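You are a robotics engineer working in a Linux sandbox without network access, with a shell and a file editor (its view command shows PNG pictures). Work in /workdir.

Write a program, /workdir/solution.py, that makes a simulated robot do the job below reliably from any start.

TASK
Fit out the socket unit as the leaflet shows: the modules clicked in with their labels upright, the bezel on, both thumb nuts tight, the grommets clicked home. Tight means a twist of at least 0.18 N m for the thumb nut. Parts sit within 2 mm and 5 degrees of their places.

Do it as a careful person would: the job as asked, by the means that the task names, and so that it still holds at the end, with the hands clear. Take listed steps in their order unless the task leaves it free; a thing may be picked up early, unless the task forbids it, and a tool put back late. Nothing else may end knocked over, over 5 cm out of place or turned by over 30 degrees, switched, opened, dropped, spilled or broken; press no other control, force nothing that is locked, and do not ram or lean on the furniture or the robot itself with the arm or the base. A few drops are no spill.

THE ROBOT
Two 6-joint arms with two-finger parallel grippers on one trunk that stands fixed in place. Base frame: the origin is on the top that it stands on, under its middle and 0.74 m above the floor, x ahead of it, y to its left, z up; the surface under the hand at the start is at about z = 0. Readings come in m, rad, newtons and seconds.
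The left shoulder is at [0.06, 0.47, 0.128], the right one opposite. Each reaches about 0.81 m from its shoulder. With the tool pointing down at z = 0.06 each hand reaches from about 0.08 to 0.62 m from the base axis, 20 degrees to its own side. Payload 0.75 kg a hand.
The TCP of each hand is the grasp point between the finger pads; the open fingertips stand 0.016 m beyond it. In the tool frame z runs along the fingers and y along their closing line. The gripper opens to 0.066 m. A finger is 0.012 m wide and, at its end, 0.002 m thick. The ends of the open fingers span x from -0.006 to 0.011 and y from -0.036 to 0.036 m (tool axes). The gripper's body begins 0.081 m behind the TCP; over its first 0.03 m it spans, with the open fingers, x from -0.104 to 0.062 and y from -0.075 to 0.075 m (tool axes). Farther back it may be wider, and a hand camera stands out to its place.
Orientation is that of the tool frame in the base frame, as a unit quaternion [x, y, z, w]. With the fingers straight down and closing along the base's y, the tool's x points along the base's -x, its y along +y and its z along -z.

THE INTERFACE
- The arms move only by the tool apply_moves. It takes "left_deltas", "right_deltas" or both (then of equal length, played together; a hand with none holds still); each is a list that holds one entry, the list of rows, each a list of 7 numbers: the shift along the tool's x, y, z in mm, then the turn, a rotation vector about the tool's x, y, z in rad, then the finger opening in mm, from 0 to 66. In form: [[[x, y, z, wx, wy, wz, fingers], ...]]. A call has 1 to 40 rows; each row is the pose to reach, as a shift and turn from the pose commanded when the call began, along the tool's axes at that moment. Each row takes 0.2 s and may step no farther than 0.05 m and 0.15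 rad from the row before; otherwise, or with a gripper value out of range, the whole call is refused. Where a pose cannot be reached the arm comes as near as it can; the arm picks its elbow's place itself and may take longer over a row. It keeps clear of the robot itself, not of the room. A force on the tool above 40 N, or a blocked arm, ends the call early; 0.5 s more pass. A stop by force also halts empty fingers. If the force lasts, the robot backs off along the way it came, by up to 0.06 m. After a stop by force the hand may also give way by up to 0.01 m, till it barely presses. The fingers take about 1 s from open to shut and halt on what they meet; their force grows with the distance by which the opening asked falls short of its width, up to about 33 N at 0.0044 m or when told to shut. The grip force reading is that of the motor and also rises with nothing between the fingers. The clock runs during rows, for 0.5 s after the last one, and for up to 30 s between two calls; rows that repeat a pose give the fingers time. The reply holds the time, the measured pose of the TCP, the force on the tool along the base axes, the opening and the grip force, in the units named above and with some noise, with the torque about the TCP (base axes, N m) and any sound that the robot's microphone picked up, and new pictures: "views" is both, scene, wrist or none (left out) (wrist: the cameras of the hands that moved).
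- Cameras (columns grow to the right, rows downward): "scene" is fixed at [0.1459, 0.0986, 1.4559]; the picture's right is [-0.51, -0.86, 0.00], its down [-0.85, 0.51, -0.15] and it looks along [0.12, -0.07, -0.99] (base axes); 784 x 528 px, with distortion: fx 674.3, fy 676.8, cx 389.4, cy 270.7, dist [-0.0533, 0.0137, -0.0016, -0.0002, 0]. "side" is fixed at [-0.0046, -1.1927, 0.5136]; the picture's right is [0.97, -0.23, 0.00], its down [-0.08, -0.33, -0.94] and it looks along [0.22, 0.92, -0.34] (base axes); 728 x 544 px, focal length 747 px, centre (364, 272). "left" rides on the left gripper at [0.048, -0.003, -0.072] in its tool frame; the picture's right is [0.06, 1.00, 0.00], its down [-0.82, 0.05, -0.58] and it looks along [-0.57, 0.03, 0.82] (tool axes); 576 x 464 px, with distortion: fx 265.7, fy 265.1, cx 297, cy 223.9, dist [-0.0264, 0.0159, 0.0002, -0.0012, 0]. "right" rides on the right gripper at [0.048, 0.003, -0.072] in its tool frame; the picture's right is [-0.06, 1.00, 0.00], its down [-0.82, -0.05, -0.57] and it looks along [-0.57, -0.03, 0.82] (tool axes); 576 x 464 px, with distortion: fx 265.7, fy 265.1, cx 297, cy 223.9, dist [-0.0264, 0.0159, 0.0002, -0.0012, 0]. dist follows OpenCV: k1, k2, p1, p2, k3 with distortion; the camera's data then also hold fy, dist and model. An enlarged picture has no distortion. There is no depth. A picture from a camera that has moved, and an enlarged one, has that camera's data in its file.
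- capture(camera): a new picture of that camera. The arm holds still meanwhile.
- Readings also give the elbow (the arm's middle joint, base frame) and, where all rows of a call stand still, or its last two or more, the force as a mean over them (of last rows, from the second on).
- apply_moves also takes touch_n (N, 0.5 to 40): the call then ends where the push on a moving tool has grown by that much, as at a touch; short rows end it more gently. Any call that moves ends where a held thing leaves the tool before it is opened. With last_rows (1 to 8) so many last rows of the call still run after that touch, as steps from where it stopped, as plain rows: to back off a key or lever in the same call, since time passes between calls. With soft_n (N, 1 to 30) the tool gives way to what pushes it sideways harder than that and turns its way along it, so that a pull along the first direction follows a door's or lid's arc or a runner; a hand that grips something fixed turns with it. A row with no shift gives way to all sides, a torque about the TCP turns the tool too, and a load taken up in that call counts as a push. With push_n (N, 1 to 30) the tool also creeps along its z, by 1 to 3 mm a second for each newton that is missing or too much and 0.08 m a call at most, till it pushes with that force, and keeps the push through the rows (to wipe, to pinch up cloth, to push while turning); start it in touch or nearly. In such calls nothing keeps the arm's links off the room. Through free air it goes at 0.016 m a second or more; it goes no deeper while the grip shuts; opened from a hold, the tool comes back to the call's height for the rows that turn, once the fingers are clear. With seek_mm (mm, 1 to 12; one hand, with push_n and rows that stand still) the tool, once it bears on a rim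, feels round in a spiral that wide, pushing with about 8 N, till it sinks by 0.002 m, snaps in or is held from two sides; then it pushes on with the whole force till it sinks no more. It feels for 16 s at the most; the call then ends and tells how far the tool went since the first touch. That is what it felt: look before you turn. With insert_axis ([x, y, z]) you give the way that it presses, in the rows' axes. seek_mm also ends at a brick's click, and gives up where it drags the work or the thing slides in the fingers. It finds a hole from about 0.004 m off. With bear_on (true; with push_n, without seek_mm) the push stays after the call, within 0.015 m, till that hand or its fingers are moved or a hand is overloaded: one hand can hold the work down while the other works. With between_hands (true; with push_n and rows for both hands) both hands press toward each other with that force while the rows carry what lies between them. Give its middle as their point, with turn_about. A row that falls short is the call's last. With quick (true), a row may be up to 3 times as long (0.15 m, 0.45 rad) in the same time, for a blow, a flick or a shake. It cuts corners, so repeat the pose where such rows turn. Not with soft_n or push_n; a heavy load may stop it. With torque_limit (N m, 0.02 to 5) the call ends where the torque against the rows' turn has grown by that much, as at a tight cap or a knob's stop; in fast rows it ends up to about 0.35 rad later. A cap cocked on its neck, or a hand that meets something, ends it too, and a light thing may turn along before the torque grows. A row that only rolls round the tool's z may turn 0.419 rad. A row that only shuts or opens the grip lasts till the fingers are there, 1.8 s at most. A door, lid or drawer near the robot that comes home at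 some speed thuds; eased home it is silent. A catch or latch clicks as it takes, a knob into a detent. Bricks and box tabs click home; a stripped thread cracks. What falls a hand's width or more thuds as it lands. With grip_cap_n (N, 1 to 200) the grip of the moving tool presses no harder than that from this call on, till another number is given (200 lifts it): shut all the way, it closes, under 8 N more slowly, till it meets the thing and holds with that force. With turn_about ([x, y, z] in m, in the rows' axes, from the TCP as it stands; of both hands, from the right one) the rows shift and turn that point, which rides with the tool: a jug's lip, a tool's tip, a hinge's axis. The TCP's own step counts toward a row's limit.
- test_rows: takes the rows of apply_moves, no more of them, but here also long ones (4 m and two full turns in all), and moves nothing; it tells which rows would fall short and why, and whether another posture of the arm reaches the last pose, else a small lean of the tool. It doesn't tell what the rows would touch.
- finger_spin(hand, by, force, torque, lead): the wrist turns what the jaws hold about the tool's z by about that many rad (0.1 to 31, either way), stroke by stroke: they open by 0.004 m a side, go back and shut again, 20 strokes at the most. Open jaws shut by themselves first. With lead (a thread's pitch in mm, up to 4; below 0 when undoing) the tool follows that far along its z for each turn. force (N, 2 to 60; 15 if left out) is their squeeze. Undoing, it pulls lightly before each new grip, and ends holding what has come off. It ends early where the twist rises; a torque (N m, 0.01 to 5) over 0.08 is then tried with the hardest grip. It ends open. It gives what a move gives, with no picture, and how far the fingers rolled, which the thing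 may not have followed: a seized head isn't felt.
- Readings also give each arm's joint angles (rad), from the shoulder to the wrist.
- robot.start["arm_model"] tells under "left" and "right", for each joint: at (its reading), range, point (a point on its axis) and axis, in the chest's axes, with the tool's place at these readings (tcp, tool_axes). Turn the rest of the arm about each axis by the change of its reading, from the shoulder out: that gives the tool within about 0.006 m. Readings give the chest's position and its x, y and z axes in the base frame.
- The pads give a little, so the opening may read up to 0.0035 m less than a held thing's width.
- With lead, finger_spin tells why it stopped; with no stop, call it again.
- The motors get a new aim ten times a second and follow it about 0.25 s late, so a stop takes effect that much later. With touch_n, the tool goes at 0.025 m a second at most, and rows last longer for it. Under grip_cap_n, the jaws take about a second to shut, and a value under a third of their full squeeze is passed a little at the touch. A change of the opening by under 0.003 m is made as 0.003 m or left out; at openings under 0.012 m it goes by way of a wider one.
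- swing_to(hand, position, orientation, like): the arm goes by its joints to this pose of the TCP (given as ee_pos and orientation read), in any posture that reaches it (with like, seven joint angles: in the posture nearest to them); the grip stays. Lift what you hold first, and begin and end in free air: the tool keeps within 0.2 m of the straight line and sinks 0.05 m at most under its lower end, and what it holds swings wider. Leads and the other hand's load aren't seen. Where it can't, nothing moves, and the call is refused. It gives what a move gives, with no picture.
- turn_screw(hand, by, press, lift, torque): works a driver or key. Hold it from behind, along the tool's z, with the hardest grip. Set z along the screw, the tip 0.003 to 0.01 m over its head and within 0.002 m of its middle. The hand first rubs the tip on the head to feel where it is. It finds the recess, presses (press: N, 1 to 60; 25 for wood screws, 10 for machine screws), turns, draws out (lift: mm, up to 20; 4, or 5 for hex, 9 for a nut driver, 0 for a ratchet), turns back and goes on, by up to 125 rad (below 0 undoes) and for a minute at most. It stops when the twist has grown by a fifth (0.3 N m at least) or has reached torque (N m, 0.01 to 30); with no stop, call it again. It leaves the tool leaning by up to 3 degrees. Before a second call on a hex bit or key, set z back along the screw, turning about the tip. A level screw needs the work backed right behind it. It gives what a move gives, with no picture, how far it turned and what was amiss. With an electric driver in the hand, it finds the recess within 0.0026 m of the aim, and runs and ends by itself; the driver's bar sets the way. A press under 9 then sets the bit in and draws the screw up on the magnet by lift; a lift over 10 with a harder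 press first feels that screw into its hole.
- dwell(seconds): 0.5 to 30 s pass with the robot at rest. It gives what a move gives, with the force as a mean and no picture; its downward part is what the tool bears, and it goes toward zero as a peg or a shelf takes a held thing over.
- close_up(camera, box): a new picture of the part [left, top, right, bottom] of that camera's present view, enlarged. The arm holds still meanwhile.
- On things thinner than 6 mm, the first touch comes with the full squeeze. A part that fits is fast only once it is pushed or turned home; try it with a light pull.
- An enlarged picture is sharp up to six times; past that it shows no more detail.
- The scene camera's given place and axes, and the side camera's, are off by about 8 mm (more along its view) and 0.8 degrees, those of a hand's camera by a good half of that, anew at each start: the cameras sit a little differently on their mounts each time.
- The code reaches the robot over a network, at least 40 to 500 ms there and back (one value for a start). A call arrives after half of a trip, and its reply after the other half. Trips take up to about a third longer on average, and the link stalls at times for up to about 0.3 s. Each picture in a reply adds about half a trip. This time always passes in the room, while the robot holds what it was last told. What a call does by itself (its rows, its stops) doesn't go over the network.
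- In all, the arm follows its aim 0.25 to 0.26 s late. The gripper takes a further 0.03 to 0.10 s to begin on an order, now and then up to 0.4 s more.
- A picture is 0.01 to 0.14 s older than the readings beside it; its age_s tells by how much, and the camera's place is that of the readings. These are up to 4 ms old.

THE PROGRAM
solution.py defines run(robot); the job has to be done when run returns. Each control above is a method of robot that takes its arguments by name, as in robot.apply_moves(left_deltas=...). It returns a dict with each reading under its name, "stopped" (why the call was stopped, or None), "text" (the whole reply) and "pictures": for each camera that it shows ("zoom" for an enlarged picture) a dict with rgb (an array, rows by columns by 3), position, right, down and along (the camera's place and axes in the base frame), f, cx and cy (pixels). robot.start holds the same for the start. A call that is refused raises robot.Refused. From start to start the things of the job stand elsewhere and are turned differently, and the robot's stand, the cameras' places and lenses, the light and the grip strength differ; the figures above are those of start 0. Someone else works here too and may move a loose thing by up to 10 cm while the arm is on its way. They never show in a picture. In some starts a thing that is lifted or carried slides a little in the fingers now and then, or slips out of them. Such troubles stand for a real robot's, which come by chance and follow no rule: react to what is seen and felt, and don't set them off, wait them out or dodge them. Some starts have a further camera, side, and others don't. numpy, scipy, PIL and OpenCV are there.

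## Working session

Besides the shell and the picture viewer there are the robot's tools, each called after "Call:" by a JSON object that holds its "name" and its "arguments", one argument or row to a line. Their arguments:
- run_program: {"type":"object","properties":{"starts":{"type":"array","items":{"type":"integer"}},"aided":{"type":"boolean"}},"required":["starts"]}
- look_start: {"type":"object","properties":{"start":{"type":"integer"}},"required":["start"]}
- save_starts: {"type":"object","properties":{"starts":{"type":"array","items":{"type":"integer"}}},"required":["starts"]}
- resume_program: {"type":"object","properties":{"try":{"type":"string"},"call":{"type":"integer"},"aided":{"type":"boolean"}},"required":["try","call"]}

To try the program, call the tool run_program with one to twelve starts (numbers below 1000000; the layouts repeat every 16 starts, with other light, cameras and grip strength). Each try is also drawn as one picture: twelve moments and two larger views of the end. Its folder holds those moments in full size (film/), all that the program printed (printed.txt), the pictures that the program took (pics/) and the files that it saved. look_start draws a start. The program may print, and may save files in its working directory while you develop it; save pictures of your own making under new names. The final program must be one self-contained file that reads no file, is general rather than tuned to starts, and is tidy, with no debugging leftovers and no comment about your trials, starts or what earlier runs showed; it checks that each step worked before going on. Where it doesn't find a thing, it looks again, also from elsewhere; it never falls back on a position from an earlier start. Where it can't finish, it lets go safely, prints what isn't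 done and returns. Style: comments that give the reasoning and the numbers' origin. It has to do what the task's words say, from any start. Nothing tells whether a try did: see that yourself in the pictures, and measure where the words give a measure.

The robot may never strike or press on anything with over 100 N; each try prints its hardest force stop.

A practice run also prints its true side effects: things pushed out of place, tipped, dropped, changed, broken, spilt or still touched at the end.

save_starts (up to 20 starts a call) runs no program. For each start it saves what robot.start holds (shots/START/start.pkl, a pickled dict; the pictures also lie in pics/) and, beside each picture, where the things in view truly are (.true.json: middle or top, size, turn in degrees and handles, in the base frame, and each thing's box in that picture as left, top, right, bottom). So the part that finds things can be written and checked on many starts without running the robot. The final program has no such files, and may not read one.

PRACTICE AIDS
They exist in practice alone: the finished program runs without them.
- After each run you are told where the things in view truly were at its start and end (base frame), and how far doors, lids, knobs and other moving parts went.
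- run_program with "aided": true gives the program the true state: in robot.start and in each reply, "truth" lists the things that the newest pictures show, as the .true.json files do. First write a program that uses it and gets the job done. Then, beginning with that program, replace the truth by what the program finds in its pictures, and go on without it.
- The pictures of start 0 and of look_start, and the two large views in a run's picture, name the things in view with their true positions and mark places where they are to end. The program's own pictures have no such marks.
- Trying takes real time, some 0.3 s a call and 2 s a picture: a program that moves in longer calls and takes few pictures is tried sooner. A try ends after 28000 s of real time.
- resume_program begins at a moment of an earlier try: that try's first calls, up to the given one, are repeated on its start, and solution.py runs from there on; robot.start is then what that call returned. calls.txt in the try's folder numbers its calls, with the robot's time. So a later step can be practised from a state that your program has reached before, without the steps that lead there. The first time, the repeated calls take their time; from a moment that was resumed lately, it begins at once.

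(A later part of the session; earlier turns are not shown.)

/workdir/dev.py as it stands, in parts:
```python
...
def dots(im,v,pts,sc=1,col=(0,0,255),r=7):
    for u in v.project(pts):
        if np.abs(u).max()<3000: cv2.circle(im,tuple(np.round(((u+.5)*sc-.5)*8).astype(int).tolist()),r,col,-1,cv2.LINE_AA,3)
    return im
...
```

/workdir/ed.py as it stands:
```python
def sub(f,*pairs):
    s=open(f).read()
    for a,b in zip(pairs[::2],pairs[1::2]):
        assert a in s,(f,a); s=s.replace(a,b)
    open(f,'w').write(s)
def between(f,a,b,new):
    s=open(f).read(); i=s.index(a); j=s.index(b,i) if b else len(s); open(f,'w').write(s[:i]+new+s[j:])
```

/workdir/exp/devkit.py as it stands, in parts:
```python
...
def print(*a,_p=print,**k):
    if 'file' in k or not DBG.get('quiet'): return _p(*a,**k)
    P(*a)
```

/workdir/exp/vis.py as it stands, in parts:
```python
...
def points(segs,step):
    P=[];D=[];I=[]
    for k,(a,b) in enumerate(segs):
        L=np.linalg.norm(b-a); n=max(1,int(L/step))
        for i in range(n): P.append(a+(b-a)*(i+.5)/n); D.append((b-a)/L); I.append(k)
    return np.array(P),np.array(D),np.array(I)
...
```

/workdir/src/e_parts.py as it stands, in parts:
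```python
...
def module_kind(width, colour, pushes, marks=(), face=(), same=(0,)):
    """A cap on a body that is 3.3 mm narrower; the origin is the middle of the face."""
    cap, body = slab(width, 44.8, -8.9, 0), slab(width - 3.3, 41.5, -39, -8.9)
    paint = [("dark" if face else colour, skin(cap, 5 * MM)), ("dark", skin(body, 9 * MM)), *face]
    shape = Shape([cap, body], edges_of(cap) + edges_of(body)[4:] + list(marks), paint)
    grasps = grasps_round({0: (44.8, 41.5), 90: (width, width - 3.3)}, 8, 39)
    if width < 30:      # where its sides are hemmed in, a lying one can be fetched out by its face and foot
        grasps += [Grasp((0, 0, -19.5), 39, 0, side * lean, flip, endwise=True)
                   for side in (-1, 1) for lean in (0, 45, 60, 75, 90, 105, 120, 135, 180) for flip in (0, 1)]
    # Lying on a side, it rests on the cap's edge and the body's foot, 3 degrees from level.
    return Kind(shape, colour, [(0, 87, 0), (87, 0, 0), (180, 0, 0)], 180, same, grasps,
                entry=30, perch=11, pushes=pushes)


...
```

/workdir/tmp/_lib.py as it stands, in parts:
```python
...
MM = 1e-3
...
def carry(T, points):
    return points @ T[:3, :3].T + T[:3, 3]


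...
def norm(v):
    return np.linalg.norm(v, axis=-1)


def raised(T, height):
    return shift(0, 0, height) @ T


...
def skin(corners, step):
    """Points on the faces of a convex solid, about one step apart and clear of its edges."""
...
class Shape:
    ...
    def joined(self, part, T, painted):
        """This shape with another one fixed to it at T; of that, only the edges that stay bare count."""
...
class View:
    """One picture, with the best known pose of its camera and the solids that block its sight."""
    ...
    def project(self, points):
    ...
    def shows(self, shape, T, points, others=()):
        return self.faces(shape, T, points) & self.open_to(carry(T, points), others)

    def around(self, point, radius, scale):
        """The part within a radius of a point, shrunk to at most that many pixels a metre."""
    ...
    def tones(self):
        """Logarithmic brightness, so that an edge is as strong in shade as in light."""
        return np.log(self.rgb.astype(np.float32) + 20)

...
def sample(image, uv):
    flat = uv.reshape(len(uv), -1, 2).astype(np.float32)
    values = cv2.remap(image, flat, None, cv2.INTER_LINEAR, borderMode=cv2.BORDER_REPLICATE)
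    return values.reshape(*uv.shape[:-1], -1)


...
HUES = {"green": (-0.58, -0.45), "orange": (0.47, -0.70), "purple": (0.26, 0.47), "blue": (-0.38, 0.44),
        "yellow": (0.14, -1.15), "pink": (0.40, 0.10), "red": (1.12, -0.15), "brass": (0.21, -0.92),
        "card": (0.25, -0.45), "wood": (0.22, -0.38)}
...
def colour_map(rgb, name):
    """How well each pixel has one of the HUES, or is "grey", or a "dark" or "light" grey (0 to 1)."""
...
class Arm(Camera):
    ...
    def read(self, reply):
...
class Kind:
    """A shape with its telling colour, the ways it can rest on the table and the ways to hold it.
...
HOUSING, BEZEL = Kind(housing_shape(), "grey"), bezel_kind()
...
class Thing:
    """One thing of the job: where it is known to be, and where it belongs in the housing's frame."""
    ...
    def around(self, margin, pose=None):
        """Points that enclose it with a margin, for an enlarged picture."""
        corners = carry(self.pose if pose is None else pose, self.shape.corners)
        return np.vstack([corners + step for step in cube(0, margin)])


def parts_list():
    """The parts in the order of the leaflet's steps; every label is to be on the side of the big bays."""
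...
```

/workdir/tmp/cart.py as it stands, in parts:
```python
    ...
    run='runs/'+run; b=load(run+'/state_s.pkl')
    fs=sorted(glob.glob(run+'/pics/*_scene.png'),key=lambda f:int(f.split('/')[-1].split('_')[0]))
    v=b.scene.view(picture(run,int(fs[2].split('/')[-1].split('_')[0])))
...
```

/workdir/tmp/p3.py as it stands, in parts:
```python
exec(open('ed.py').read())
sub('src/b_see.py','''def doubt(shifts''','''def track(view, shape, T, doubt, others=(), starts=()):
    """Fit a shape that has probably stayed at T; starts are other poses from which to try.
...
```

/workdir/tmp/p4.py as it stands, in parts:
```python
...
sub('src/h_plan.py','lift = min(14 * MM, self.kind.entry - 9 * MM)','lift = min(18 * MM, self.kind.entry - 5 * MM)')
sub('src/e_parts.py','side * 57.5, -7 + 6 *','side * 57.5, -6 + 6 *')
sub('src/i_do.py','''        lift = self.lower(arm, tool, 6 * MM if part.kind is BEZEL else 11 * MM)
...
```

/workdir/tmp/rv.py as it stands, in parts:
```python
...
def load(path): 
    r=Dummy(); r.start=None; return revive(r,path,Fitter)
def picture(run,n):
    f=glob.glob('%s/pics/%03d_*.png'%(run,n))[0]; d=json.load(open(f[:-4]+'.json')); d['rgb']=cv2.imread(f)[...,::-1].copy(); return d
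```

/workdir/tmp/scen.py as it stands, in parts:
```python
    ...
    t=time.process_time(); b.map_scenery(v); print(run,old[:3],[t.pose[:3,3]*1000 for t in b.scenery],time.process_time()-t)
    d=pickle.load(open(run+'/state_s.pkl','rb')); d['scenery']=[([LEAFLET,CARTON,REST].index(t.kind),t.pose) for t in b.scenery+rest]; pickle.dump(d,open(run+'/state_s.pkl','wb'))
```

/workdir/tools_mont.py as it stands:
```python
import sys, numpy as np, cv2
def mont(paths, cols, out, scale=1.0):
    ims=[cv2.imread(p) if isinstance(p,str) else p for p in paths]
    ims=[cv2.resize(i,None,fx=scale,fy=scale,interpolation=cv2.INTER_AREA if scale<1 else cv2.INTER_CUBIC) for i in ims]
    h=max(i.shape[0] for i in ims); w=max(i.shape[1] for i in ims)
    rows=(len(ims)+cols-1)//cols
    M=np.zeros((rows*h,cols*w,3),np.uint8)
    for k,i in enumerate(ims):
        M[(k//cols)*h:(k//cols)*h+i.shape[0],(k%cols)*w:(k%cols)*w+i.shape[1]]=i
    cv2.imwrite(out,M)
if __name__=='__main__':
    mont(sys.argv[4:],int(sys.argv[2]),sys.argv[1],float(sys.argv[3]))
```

View /workdir/tmp/m.png

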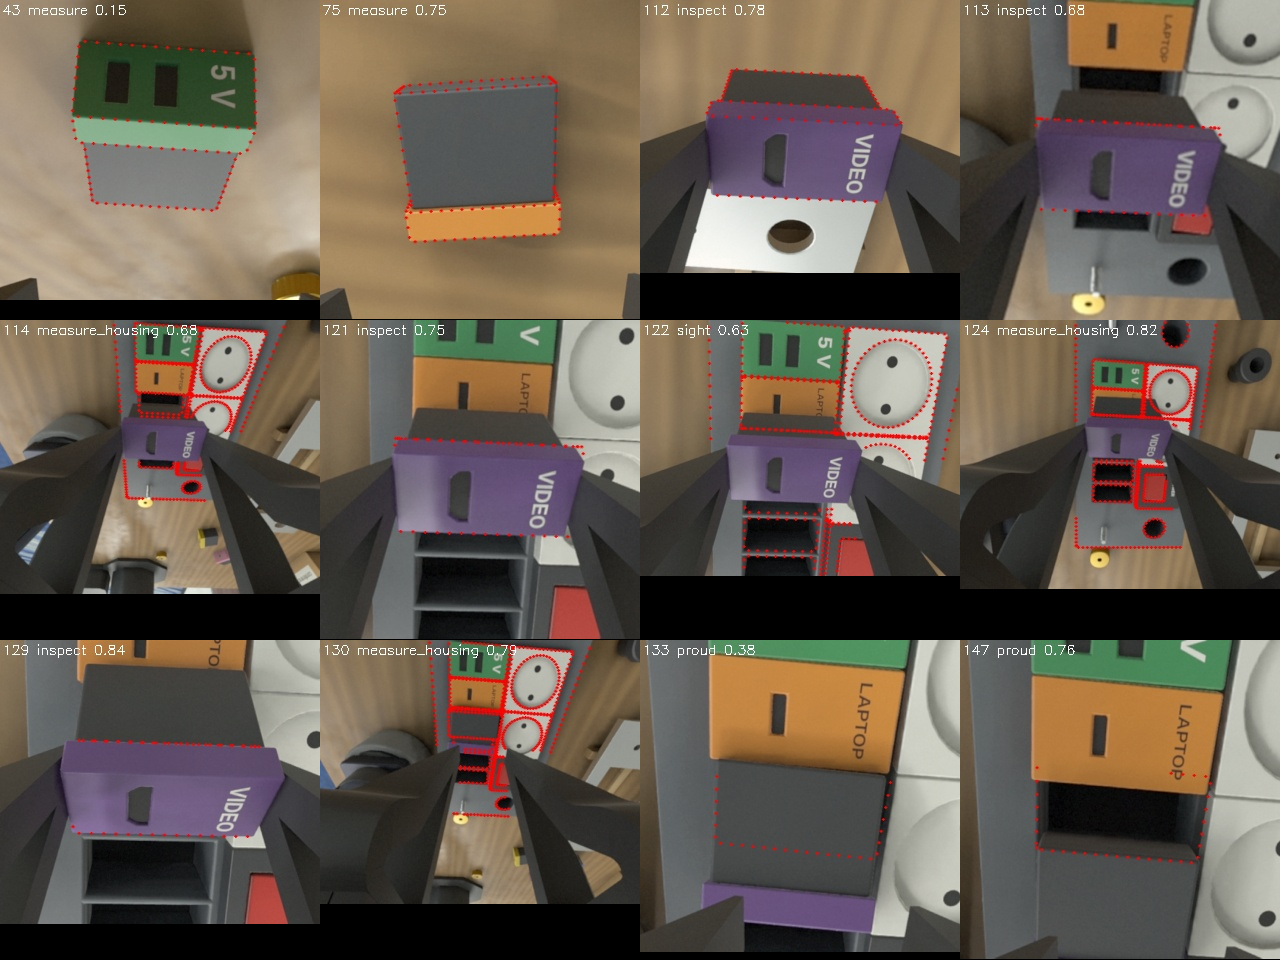

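```bash
cd /workdir; cp -r src tmp/src_035; cat dev.py; cat > tmp/replay.py <<'EOF'
# replay a recorded run through the sources it ran with; dump perception samples
import sys,glob,json,os,pickle,cv2,numpy as np
run,srcdir=sys.argv[1],sys.argv[2]
exec(''.join(open(f).read() for f in sorted(glob.glob(srcdir+'/[a-y]_*.py'))))
def P(*a): pass
log=pickle.load(open(run+'/log.pkl','rb')); start=pickle.load(open(run+'/state_s.pkl','rb'))['start']
files=[f for f in sorted(glob.glob(run+'/pics/*.json'),key=lambda f:int(os.path.basename(f).split('_')[0])) if '/000_' not in f and 'true' not in f]
class Done(BaseException): pass
class Fake:
    class Refused(Exception): pass
    def __init__(s): s.start=start; s.n=0; s.k=0
    def __getattr__(s,name):
        def call(**k):
            if s.n>=len(log) or log[s.n][0]!=name: print('diverged at',s.n,len(log),name); raise Done
            r=dict(log[s.n][2]); s.n+=1
            if name in('capture','close_up'):
                f=files[s.k]; s.k+=1; d=json.load(open(f)); d['rgb']=cv2.imread(f[:-5]+'.png')[...,::-1].copy(); d['file']=f[:-5]+'.png'
                r['pictures']={'zoom' if name=='close_up' else k['camera']:d}
            return r
        return call
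_vi=View.__init__
def vi(s,picture,camera_pose=None,blockers=(),gains=1.0): _vi(s,picture,camera_pose,blockers,gains); s.file=picture.get('file'); s.gains=gains
View.__init__=vi
S=[]
def pv(v): return {k:x for k,x in v.__dict__.items() if k!='rgb'}
def name_of(shape):
    return next(t.name for t in [B.housing]+B.parts+B.scenery+[Thing('x',Kind(shape,''))] if t.shape is shape)
def lodged(): return [(i,p.seat,p.lift) for i,p in enumerate(B.parts) if p.lift is not None]
_t,_f,_r=track,fit_near,refine
def track(view,shape,T,doubt,others=(),starts=()):
    f=_t(view,shape,T,doubt,others,starts); S.append(dict(who=sys._getframe(1).f_code.co_name,name=name_of(shape),view=pv(view),T=T,doubt=doubt,others=others,starts=list(starts),pose=f.pose,score=f.support,lodged=lodged(),call=R.n)); return f
def fit_near(view,thing,poses,radius,others):
    r=_f(view,thing,poses,radius,others); S.append(dict(who=sys._getframe(1).f_code.co_name,name=thing.name,view=pv(view),T=thing.pose,poses=poses,radius=radius,others=others,pose=r[1],score=r[0],lodged=lodged(),call=R.n)); return r
def refine(views,shape,T,doubt,expected=None,others=(),*a,**k):
    f=_r(views,shape,T,doubt,expected,others,*a,**k); fr=sys._getframe(1)
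    if 'proud' in (fr.f_code.co_name,fr.f_back.f_code.co_name): S.append(dict(who='proud',name=name_of(shape),view=pv(views[0]),T=T,doubt=doubt,others=others,pose=f.pose,score=f.support,lodged=lodged(),call=R.n,housing=B.housing.pose))
    return f
R=Fake(); _F=Fitter
def Fitter(r):
    global B; B=_F(r); return B
try: run_=globals()['run']; run_(R)
except Done: pass
print(sys.argv[1],R.n,len(log),len(S)); pickle.dump(S,open('tmp/S_%s.pkl'%os.path.basename(sys.argv[1]),'wb'))
EOF
sed -i 's/^run,srcdir=/RUN,srcdir=/; s/open(run+/open(RUN+/g; s/glob.glob(run+/glob.glob(RUN+/' tmp/replay.py
export OMP_NUM_THREADS=1 OPENBLAS_NUM_THREADS=1; (timeout 550 python tmp/replay.py runs/035_start74 tmp/src_035 & timeout 550 python tmp/replay.py runs/035_start62 tmp/src_035; wait) 2>&1 | tail -40 | cut -c1-150
```

```text
import sys,pickle,glob,json,time,os
import numpy as np, cv2
np.set_printoptions(precision=2,suppress=True,linewidth=200)
_src=''.join(open(f).read() for f in sorted(glob.glob('/workdir/src/[a-y]_*.py')))
open('/workdir/tmp/_lib.py','w').write(_src)
exec(compile(_src,'/workdir/tmp/_lib.py','exec'))
from tools_mont import mont
def canvas(v,sc=1,gamma=.75):
    return cv2.resize((255*(v.rgb[...,::-1]/255.)**gamma).astype('u1'),None,fx=sc,fy=sc,interpolation=cv2.INTER_CUBIC)
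def dots(im,v,pts,sc=1,col=(0,0,255),r=7):
    for u in v.project(pts):
        if np.abs(u).max()<3000: cv2.circle(im,tuple(np.round(((u+.5)*sc-.5)*8).astype(int).tolist()),r,col,-1,cv2.LINE_AA,3)
    return im
def overlay(v,shape,T,sc=1,im=None,col=(0,0,255),others=()):
    if im is None: im=canvas(v,sc)
    return dots(im,v,carry(T,shape.points[v.shows(shape,T,shape.points,others)]),sc,col)
def plot(series,size=(260,260),title=''):
    im=np.full((size[1],size[0],3),255,'u1'); P=np.vstack([np.c_[x,y] for x,y in series]); lo,hi=P.min(0),P.max(0)+1e-9
    f=lambda p:tuple(int(v) for v in (15+(p[0]-lo[0])/(hi[0]-lo[0])*(size[0]-30),size[1]-15-(p[1]-lo[1])/(hi[1]-lo[1])*(size[1]-45)))
    cv2.line(im,f((0,lo[1])),f((0,hi[1])),(200,200,200)); cv2.line(im,f((lo[0],0)),f((hi[0],0)),(200,200,200)); cv2.rectangle(im,(0,0),(size[0]-1,size[1]-1),(0,0,0))
    for (x,y),c in zip(series,[(255,0,0),(0,140,0),(0,0,255),(0,0,0),(200,0,200),(0,160,200)]*5):
        for p in zip(x,y): cv2.circle(im,f(p),2,c,-1)
    cv2.putText(im,'%s x %.3g..%.3g y %.3g..%.3g'%(title,lo[0],hi[0],lo[1],hi[1]),(3,14),0,.38,(0,0,0)); return im
Traceback (most recent call last):
  File "/workdir/tmp/replay.py", line 41, in <module>
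    try: run_=globals()['run']; run_(R)
                                ~~~~^^^
  File "<string>", line 1954, in run
  File "<string>", line 1931, in fit
  File "<string>", line 1905, in advance
  File "<string>", line 1852, in press
NameError: name 'sound' is not defined. Did you mean: 'round'?
Traceback (most recent call last):
  File "/workdir/tmp/replay.py", line 41, in <module>
    try: run_=globals()['run']; run_(R)
                                ~~~~^^^
  File "<string>", line 1954, in run
  File "<string>", line 1931, in fit
  File "<string>", line 1905, in advance
  File "<string>", line 1852, in press
NameError: name 'sound' is not defined. Did you mean: 'round'?
```

```bash
cd /workdir; sed -i 's/^def P(\*a): pass/def P(*a): pass\nsound=P/' tmp/replay.py
export OMP_NUM_THREADS=1 OPENBLAS_NUM_THREADS=1; (timeout 550 python tmp/replay.py runs/035_start74 tmp/src_035 & timeout 550 python tmp/replay.py runs/035_start62 tmp/src_035; wait) 2>&1 | tail -40 | cut -c1-150
```

```text
Trying anew: the video module isn't where it was.
Trying anew: the video module isn't where it was.
Trying anew: the video module isn't where it was.
Trying anew: the video module isn't where it was.
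Trying anew: the video module isn't where it was.
Trying anew: the video module isn't where it was.
Trying anew: the video module isn't where it was.
Not done: video module, blue network module, yellow network module, audio module, bezel, first thumb nut, second thumb nut, first grommet, second grom
runs/035_start74 531 531 363
Trying anew: the charging module isn't where it was.
Trying anew: the charging module isn't where it was.
Trying anew: the charging module isn't where it was.
Trying anew: the charging module isn't where it was.
Trying anew: the fingers missed the laptop module.
Trying anew: the video module met the rim of its place.
Trying anew: the left arm was stopped: stopped in row 1 (left hand): the force on the tool passed its limit at 43 N (the readings are from after the s
Trying anew: the right arm fell short of its goal.
Trying anew: the blue network module met the rim of its place.
Trying anew: the right arm's joints don't allow that move.
Trying anew: the blue network module met the rim of its place.
Trying anew: the right arm fell short of its goal.
Trying anew: the right arm was stopped: stopped in row 6 (right hand): the force on the tool passed its limit at 40 N (the readings are from after the
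Trying anew: the left arm fell short of its goal.
Not done: blue network module, yellow network module, audio module, bezel, first thumb nut, second thumb nut, first grommet, second grommet.
runs/035_start62 1102 1102 497
```

```bash
cd /workdir; export OMP_NUM_THREADS=1 OPENBLAS_NUM_THREADS=1; printf "63\n64\n65\n66\n67\n68\n" | timeout 570 xargs -P2 -I{} python tmp/replay.py runs/035_start{} tmp/src_035 2>&1 | cut -c1-120
```

```text
Trying anew: something has been moved.
The socket unit is fitted out.
runs/035_start64 1051 1051 476
Trying anew: the video module isn't where it was.
Trying anew: the video module isn't where it was.
Trying anew: the video module isn't where it was.
Trying anew: the video module isn't where it was.
Trying anew: the video module isn't where it was.
Trying anew: the video module isn't where it was.
Trying anew: the left arm fell short of its goal.
The socket unit is fitted out.
runs/035_start63 1303 1303 675
Trying anew: the right arm has no clear way.
The socket unit is fitted out.
runs/035_start65 1113 1113 519
Trying anew: the first thumb nut met the rim of its place.
The socket unit is fitted out.
runs/035_start66 1104 1104 500
Trying anew: the housing isn't where it was.
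The socket unit is fitted out.
runs/035_start67 1130 1130 504
Trying anew: the charging module isn't where it was.
The socket unit is fitted out.
runs/035_start68 1205 1205 565
```

```bash
cd /workdir; cat > tmp/sl.py <<'EOF'
exec(open('dev.py').read())
def P(*a): pass
PARTS=parts_list()
def view_of(s):
    v=View.__new__(View); v.__dict__.update(s['view']); v.rgb=np.clip(cv2.imread(v.file)[...,::-1]*np.float32(v.gains),0,255).astype(np.uint8); return v
def thing_of(s):
    if s['name']=='housing':
        t=Thing('housing',HOUSING)
        for i,seat,lift in s['lodged']: t.shape=t.shape.joined(PARTS[i].shape,raised(seat,lift),painted=PARTS[i].kind is BEZEL)
    else: t=copy.copy(next(p for p in PARTS if p.name==s['name']))
    t.pose=s['T']; return t
def samples(who,runs=(62,63,64,65,66,67,68,74)):
    for r in runs:
        for s in pickle.load(open('tmp/S_035_start%d.pkl'%r,'rb')):
            if s['who'] in who and s['view']['file']: s['run']=r; yield s
def tile(v,shape,T,label,others=(),size=240,T2=None):
    v=v.around(carry(T,shape.middle),norm(shape.corners-shape.middle).max()+.005,1e9); sc=size/max(v.rgb.shape)
    im=cv2.resize((255*(v.rgb[...,::-1]/255.)**.7).astype('u1'),None,fx=sc,fy=sc,interpolation=cv2.INTER_AREA if sc<1 else cv2.INTER_CUBIC)
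    for U,c in ((T,(0,0,255)),(T2,(0,255,0))):
        if U is not None: dots(im,v,carry(U,shape.points[v.shows(shape,U,shape.points,others)]),sc,c)
    out=np.zeros((size,size,3),'u1'); out[:im.shape[0],:im.shape[1]]=im[:size,:size]
    cv2.putText(out,label,(2,12),0,.4,(255,255,255)); return out
def sheet(tiles,cols=6,name='tmp/m.png'):
    tiles=list(tiles)+[0*tiles[0]]*(-len(tiles)%cols); cv2.imwrite(name,np.vstack([np.hstack(tiles[i:i+cols]) for i in range(0,len(tiles),cols)]))
EOF
cat > tmp/c1.py <<'EOF'
exec(open('tmp/sl.py').read())
rows=[]
for s in samples(['measure']):
    if len(s['poses'])!=5: continue
    v,t=view_of(s),thing_of(s)
    T=s['pose']
    if s['score']<0.5:
        sh=copy.copy(t.shape); sh.paint=[]; t2=copy.copy(t); t2.shape=sh
        sc,T=fit_near(v,t2,s['poses'],0.02,s['others'])
    out=[]
    for name,pts in t.shape.paint:
        p=pts[v.shows(t.shape,T,pts,s['others'])]
        if not len(p): continue
        c=sample(cv2.blur(v.rgb,(3,3)),v.project(carry(T,p))); tones=np.log(c.astype(float)+12)[:,0]
        a,b=tones[:,0]-tones[:,1],tones[:,2]-tones[:,1]
        if name in HUES:
            x,y=HUES[name]; al,ac=(a*x+b*y)/(x*x+y*y),(a*y-b*x)/math.hypot(x,y)
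        else: al,ac=a,b
        out.append('%s %.2f [%.2f %.2f %.2f] [%.2f %.2f] tone %.1f-%.1f'%(name,colour_map(c,name).mean(),*np.percentile(al,(15,50,85)),*np.percentile(ac,(15,85)),*np.percentile(tones.mean(1),(15,85))))
    rows.append((s['score'],'%d %d %-10s %.2f '%(s['run'],s['call'],s['name'][:10],s['score'])+' | '.join(out)))
rows.sort()
print(len(rows)); print('\n'.join(r[1] for r in rows[:50]))
EOF
timeout 500 python tmp/c1.py
```

```text
Traceback (most recent call last):
  File "/workdir/tmp/c1.py", line 15, in <module>
    a,b=tones[:,0]-tones[:,1],tones[:,2]-tones[:,1]
        ~~~~~^^^^^
IndexError: too many indices for array: array is 1-dimensional, but 2 were indexed
```

```bash
cd /workdir; sed -i 's/tones=np.log(c.astype(float)+12)\[:,0\]/tones=np.log(c.astype(float)+12)/' tmp/c1.py; timeout 500 python tmp/c1.py
```

```text
235
74 432 video modu 0.15 purple 0.30 [0.40 0.84 0.91] [-0.01 0.14] tone 4.1-5.2 | dark 0.00 [-0.02 -0.01 -0.01] [-0.01 -0.01] tone 4.9-5.0
62 249 charging m 0.15 green 0.22 [0.59 0.91 1.04] [-0.21 -0.02] tone 3.5-4.9 | dark 0.00 [-0.03 -0.02 -0.01] [-0.03 -0.02] tone 4.6-4.7
74 443 video modu 0.16 purple 0.30 [0.41 0.86 0.93] [-0.01 0.14] tone 4.0-5.2 | dark 0.00 [-0.02 -0.01 -0.01] [-0.02 0.00] tone 4.9-4.9
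62 261 charging m 0.17 green 0.22 [0.58 0.90 1.04] [-0.22 -0.02] tone 3.4-4.8 | dark 0.00 [-0.02 -0.01 -0.00] [-0.03 -0.01] tone 4.6-4.7
74 421 video modu 0.17 purple 0.29 [0.40 0.85 0.92] [-0.01 0.14] tone 4.1-5.3 | dark 0.00 [-0.02 -0.01 -0.01] [-0.01 -0.01] tone 4.9-5.0
63 546 video modu 0.18 purple 0.18 [0.31 0.68 0.80] [-0.01 0.14] tone 3.6-5.0 | dark 0.00 [-0.03 -0.02 -0.01] [-0.03 -0.02] tone 4.6-4.7
74 475 video modu 0.18 purple 0.30 [0.42 0.86 0.91] [-0.01 0.14] tone 4.1-5.2 | dark 0.00 [-0.02 -0.01 -0.01] [-0.01 0.00] tone 4.9-5.0
74 464 video modu 0.19 purple 0.30 [0.42 0.86 0.93] [-0.01 0.15] tone 4.0-5.2 | dark 0.00 [-0.02 -0.01 -0.01] [-0.02 -0.01] tone 4.9-4.9
63 532 video modu 0.19 purple 0.18 [0.33 0.71 0.83] [-0.01 0.16] tone 3.6-4.9 | dark 0.00 [-0.03 -0.01 -0.01] [-0.03 -0.01] tone 4.6-4.7
74 453 video modu 0.19 purple 0.30 [0.40 0.85 0.93] [-0.01 0.14] tone 4.1-5.2 | dark 0.00 [-0.02 -0.01 -0.01] [-0.01 -0.00] tone 4.9-5.0
68 326 charging m 0.19 green 0.13 [0.05 0.10 0.89] [-0.48 -0.03] tone 4.2-4.5 | dark 0.04 [0.22 0.23 0.24] [-0.46 -0.42] tone 4.3-4.4
63 479 video modu 0.21 purple 0.17 [0.34 0.69 0.80] [-0.01 0.15] tone 3.7-4.9 | dark 0.01 [-0.02 -0.02 -0.01] [-0.03 -0.01] tone 4.6-4.7
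63 493 video modu 0.21 purple 0.17 [0.34 0.69 0.80] [-0.01 0.15] tone 3.7-4.9 | dark 0.00 [-0.03 -0.02 -0.01] [-0.03 -0.02] tone 4.6-4.6
63 519 video modu 0.21 purple 0.18 [0.33 0.72 0.81] [-0.01 0.16] tone 3.6-4.9 | dark 0.02 [-0.03 -0.01 -0.01] [-0.02 -0.01] tone 4.6-4.6
62 273 charging m 0.23 green 0.26 [0.54 0.97 1.09] [-0.18 -0.02] tone 3.6-5.0 | dark 0.00 [-0.03 -0.02 -0.01] [-0.03 -0.02] tone 4.7-4.7
62 291 charging m 0.24 green 0.22 [0.59 0.91 1.03] [-0.22 -0.02] tone 3.4-4.8 | dark 0.06 [-0.02 -0.02 -0.01] [-0.03 -0.01] tone 4.6-4.6
63 506 video modu 0.26 purple 0.18 [0.33 0.71 0.78] [-0.01 0.15] tone 3.6-4.9 | dark 0.09 [-0.03 -0.02 -0.01] [-0.03 -0.01] tone 4.6-4.6
68 239 switch mod 0.44 dark 0.85 [-0.02 0.00 0.04] [-0.09 -0.05] tone 4.0-4.1 | dark 0.67 [-0.02 0.00 0.94] [-0.16 -0.07] tone 4.0-4.3 | red 0.00 [-0.01 -0.00 0.01] [0.04 0.06] tone 4.0-4.1
74 503 video modu 0.48 purple 0.34 [0.31 0.55 1.10] [-0.02 0.20] tone 4.6-5.0 | dark 0.21 [-0.04 -0.03 -0.03] [0.00 0.02] tone 4.5-4.5
74 200 switch mod 0.53 dark 0.12 [-0.03 -0.01 0.92] [-0.28 0.00] tone 4.2-4.7 | dark 0.53 [0.09 0.09 0.10] [-0.16 -0.14] tone 4.1-4.2 | red 0.82 [0.88 0.91 0.95] [-0.07 -0.04] tone 4.6-4.7
74 207 switch mod 0.54 dark 0.21 [-0.05 0.01 1.12] [-0.25 0.01] tone 4.4-4.5 | dark 0.41 [0.09 0.10 0.11] [-0.14 -0.13] tone 4.3-4.4 | red 0.80 [1.12 1.15 1.17] [-0.02 0.01] tone 4.5-4.5
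65 371 laptop mod 0.56 orange 0.46 [0.58 1.13 1.21] [-0.04 0.10] tone 3.8-4.9 | dark 0.43 [-0.03 -0.02 -0.01] [-0.06 -0.03] tone 4.4-4.5
68 563 blue netwo 0.58 blue 0.25 [0.04 0.50 1.13] [-0.09 0.07] tone 4.5-4.7 | dark 0.59 [-0.05 -0.04 -0.03] [0.00 0.01] tone 4.4-4.4
62 283 charging m 0.59 green 0.27 [0.43 0.67 1.18] [-0.31 0.04] tone 4.0-4.6 | dark 0.65 [-0.06 -0.04 -0.04] [-0.01 0.00] tone 4.3-4.4
68 230 switch mod 0.60 dark 0.50 [-0.03 0.03 0.77] [-0.26 -0.02] tone 4.0-4.3 | dark 0.26 [0.09 0.11 0.11] [-0.24 -0.22] tone 3.9-3.9 | red 0.86 [0.86 0.89 0.92] [-0.03 0.01] tone 4.2-4.3
68 415 laptop mod 0.60 orange 0.51 [0.68 1.17 1.25] [-0.03 0.08] tone 3.7-4.8 | dark 0.47 [-0.03 -0.01 -0.01] [-0.07 -0.05] tone 4.3-4.5
74 514 video modu 0.60 purple 0.35 [0.28 0.63 1.13] [-0.01 0.14] tone 4.7-4.8 | dark 0.48 [-0.04 -0.04 -0.03] [0.01 0.02] tone 4.4-4.4
63 304 charging m 0.61 green 0.49 [0.58 1.18 1.21] [-0.12 0.03] tone 4.5-4.7 | dark 0.32 [-0.13 -0.04 0.06] [-0.27 -0.10] tone 4.3-4.4
74 485 video modu 0.61 purple 0.82 [1.13 1.14 1.14] [-0.01 -0.00] tone 4.9-4.9 | dark 0.25 [-0.04 -0.04 0.06] [-0.07 0.02] tone 4.4-4.6
62 331 charging m 0.62 green 0.57 [0.84 0.97 1.06] [-0.21 0.02] tone 3.9-4.7 | dark 0.57 [0.03 0.03 0.06] [-0.20 -0.13] tone 3.5-3.6
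63 296 charging m 0.63 green 0.52 [0.77 1.18 1.21] [-0.11 0.03] tone 4.5-4.7 | dark 0.47 [-0.04 0.01 0.06] [-0.19 -0.09] tone 4.3-4.4
63 671 blue netwo 0.63 blue 0.27 [0.19 0.37 1.07] [-0.09 0.12] tone 4.4-4.6 | dark 0.96 [-0.05 -0.03 -0.03] [-0.03 -0.01] tone 4.2-4.2
62 302 charging m 0.64 green 0.28 [0.50 0.68 1.17] [-0.33 0.05] tone 4.0-4.6 | dark 0.82 [-0.05 -0.04 -0.03] [-0.01 0.00] tone 4.3-4.3
68 113 first main 0.64 light 0.72 [-0.02 -0.02 0.07] [-0.19 -0.08] tone 4.5-5.1 | dark 0.37 [0.08 0.09 0.10] [-0.23 -0.17] tone 3.7-3.8
62 835 blue netwo 0.64 blue 0.38 [0.65 1.19 1.23] [-0.11 0.05] tone 4.6-4.9 | dark 0.57 [0.02 0.02 0.03] [-0.08 -0.06] tone 4.4-4.4
62 725 blue netwo 0.65 blue 0.37 [0.38 1.11 1.19] [-0.09 0.09] tone 4.2-4.6 | dark 0.62 [0.05 0.07 0.08] [-0.14 -0.13] tone 3.8-3.8
63 700 blue netwo 0.66 blue 0.42 [0.45 1.11 1.13] [-0.11 0.04] tone 4.5-4.7 | dark 0.66 [0.02 0.04 0.06] [-0.12 0.03] tone 4.3-4.4
65 582 blue netwo 0.66 blue 0.37 [0.48 1.18 1.22] [-0.11 0.07] tone 4.6-4.6 | dark 0.69 [0.05 0.07 0.08] [-0.13 -0.11] tone 4.1-4.1
64 491 blue netwo 0.66 blue 0.29 [0.04 0.27 1.10] [-0.07 0.10] tone 4.3-4.5 | dark 0.95 [-0.05 -0.05 -0.03] [0.00 0.00] tone 4.2-4.2
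67 332 charging m 0.66 green 0.50 [0.79 1.19 1.22] [-0.10 0.05] tone 4.4-4.7 | dark 0.69 [0.04 0.05 0.06] [-0.08 -0.08] tone 4.3-4.3
64 218 switch mod 0.67 dark 0.50 [-0.05 0.06 0.92] [-0.18 0.00] tone 4.0-4.4 | dark 0.53 [0.06 0.08 0.09] [-0.14 -0.11] tone 4.3-4.3 | red 0.88 [0.88 0.90 0.94] [-0.05 -0.01] tone 4.4-4.4
65 318 charging m 0.67 green 0.53 [0.83 1.18 1.25] [-0.06 0.05] tone 4.4-4.5 | dark 0.72 [0.04 0.06 0.08] [-0.13 -0.10] tone 4.0-4.1
62 306 charging m 0.67 green 0.32 [0.54 0.79 1.23] [-0.25 0.05] tone 4.2-4.6 | dark 0.70 [-0.05 -0.05 -0.04] [-0.01 0.00] tone 4.3-4.4
68 301 charging m 0.68 green 0.35 [0.66 0.80 1.14] [-0.27 0.04] tone 4.4-4.7 | dark 0.93 [-0.05 -0.04 -0.03] [-0.01 0.01] tone 4.2-4.3
63 621 video modu 0.68 purple 0.76 [0.68 1.02 1.04] [0.01 0.06] tone 4.6-4.8 | dark 0.32 [0.03 0.09 0.16] [-0.09 0.12] tone 4.4-4.6
66 312 charging m 0.68 green 0.47 [0.71 1.10 1.15] [-0.18 0.06] tone 4.2-4.5 | dark 0.58 [0.07 0.09 0.09] [-0.16 -0.12] tone 3.7-3.8
62 397 laptop mod 0.68 orange 0.89 [1.03 1.07 1.10] [-0.02 0.04] tone 4.1-4.9 | dark 0.40 [-0.04 -0.03 -0.02] [-0.01 0.00] tone 4.4-4.5
68 344 charging m 0.68 green 0.47 [0.66 1.07 1.14] [-0.25 0.03] tone 4.3-4.5 | dark 0.71 [0.05 0.05 0.05] [-0.14 -0.10] tone 4.0-4.0
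74 273 charging m 0.68 green 0.58 [0.92 1.10 1.16] [-0.15 0.03] tone 4.4-4.5 | dark 0.53 [-0.18 0.05 0.07] [-0.32 -0.09] tone 4.0-4.1
74 277 charging m 0.69 green 0.60 [0.94 1.11 1.16] [-0.15 0.04] tone 4.3-4.5 | dark 0.57 [-0.11 0.07 0.09] [-0.25 -0.08] tone 4.0-4.1
```

```bash
cd /workdir; cat > tmp/ed1.py <<'EOF'
exec(open('ed.py').read())
sub('src/b_see.py','''    if name in HUES:
        x, y = HUES[name]
        along, across = (a * x + b * y) / (x * x + y * y), (a * y - b * x) / math.hypot(x, y)
        return np.exp(-0.5 * (((along - 1) / 0.22) ** 2 + (across / 0.12) ** 2))
''','''
    def like(hue, strength, spread):
        x, y = HUES[hue]
        along, across = (a * x + b * y) / (x * x + y * y), (a * y - b * x) / math.hypot(x, y)
        return np.exp(-0.5 * (((along - strength) / 0.22) ** 2 + (across / spread) ** 2))

    if name in ("wood", "card"):
        return like(name, 1, 0.12)
    if name in HUES:
        # Glare washes out about half of a plastic's colour; what then looks like the table can't count.
        return np.maximum(like(name, 1.05, 0.12), 0.6 * like(name, 0.6, 0.16) * (1 - like("wood", 1, 0.2)))
''')
sub('src/e_parts.py','''paint = [("dark" if face else colour, skin(cap, 5 * MM)), ("dark", skin(body, 9 * MM)), *face]''','''paint = [("grey" if face else colour, skin(cap, 5 * MM)), ("grey", skin(body, 9 * MM)), *face]''')
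EOF
python tmp/ed1.py; cat > tmp/c2.py <<'EOF'
exec(open('tmp/sl.py').read())
runs=[int(a) for a in sys.argv[1:]]
for s in samples(['measure','spot'],runs):
    if s['name'] in('housing','bezel'): continue
    v,t=view_of(s),thing_of(s)
    sc,T=fit_near(v,t,s['poses'],s['radius'],s['others'])
    print(s['run'],s['call'],s['who'] if len(s['poses'])==5 or s['who']=='spot' else 'other',s['name'].replace(' ','_'),'%.2f %.2f %.1f'%(s['score'],sc,norm(carry(T,t.shape.middle)-carry(s['pose'],t.shape.middle))*1000),flush=True)
EOF
export OMP_NUM_THREADS=1 OPENBLAS_NUM_THREADS=1; timeout 560 python tmp/c2.py 62 63 64 74 > tmp/o1.txt & timeout 560 python tmp/c2.py 65 66 67 68 > tmp/o2.txt; wait; cat tmp/o1.txt tmp/o2.txt > tmp/o.txt; grep measure tmp/o.txt | sort -k6 -n | head -24; echo; grep other tmp/o.txt | sort -k6 -n -r | head -14; echo;  grep spot tmp/o.txt | sort -k6 -n | awk '$6>0.4 && $6<0.72'
```

```text
68 326 measure charging_module 0.19 0.20 4.0
68 239 measure switch_module 0.44 0.40 10.2
63 479 measure video_module 0.21 0.53 17.6
63 493 measure video_module 0.21 0.53 16.7
63 506 measure video_module 0.26 0.53 0.0
63 519 measure video_module 0.21 0.53 0.0
63 532 measure video_module 0.19 0.53 16.5
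63 546 measure video_module 0.18 0.53 16.4
62 261 measure charging_module 0.17 0.54 0.0
62 291 measure charging_module 0.24 0.54 0.0
62 249 measure charging_module 0.15 0.55 0.0
62 273 measure charging_module 0.23 0.57 19.2
74 421 measure video_module 0.17 0.58 35.1
74 432 measure video_module 0.15 0.58 17.7
74 443 measure video_module 0.16 0.58 17.7
74 453 measure video_module 0.19 0.58 18.7
74 464 measure video_module 0.19 0.58 18.6
74 475 measure video_module 0.18 0.58 18.4
62 331 measure charging_module 0.62 0.62 0.0
68 230 measure switch_module 0.60 0.63 3.8
68 113 measure first_mains_module 0.64 0.64 0.0
74 200 measure switch_module 0.53 0.66 0.0
63 304 measure charging_module 0.61 0.67 0.0
65 246 measure switch_module 0.69 0.68 0.0

68 183 other second_mains_module 0.57 0.79 3.9
74 108 other first_mains_module 0.57 0.77 3.1
68 124 other first_mains_module 0.58 0.77 2.6
64 162 other second_mains_module 0.61 0.77 2.7
68 247 other switch_module 0.73 0.75 0.0
74 147 other second_mains_module 0.54 0.74 2.7
63 216 other switch_module 0.74 0.74 0.0
68 239 other switch_module 0.75 0.73 0.0
68 113 other first_mains_module 0.50 0.73 0.4
67 121 other first_mains_module 0.59 0.73 1.4
65 144 other first_mains_module 0.55 0.73 1.9
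64 158 other second_mains_module 0.52 0.73 6.0
62 203 other switch_module 0.71 0.73 0.0
67 1076 other second_grommet 0.72 0.72 0.0

68 331 spot charging_module 0.62 0.65 0.0
63 103 spot second_thumb_nut 0.69 0.69 0.0
63 97 spot blue_network_module 0.69 0.71 0.0
65 130 spot charging_module 0.69 0.71 0.0
```

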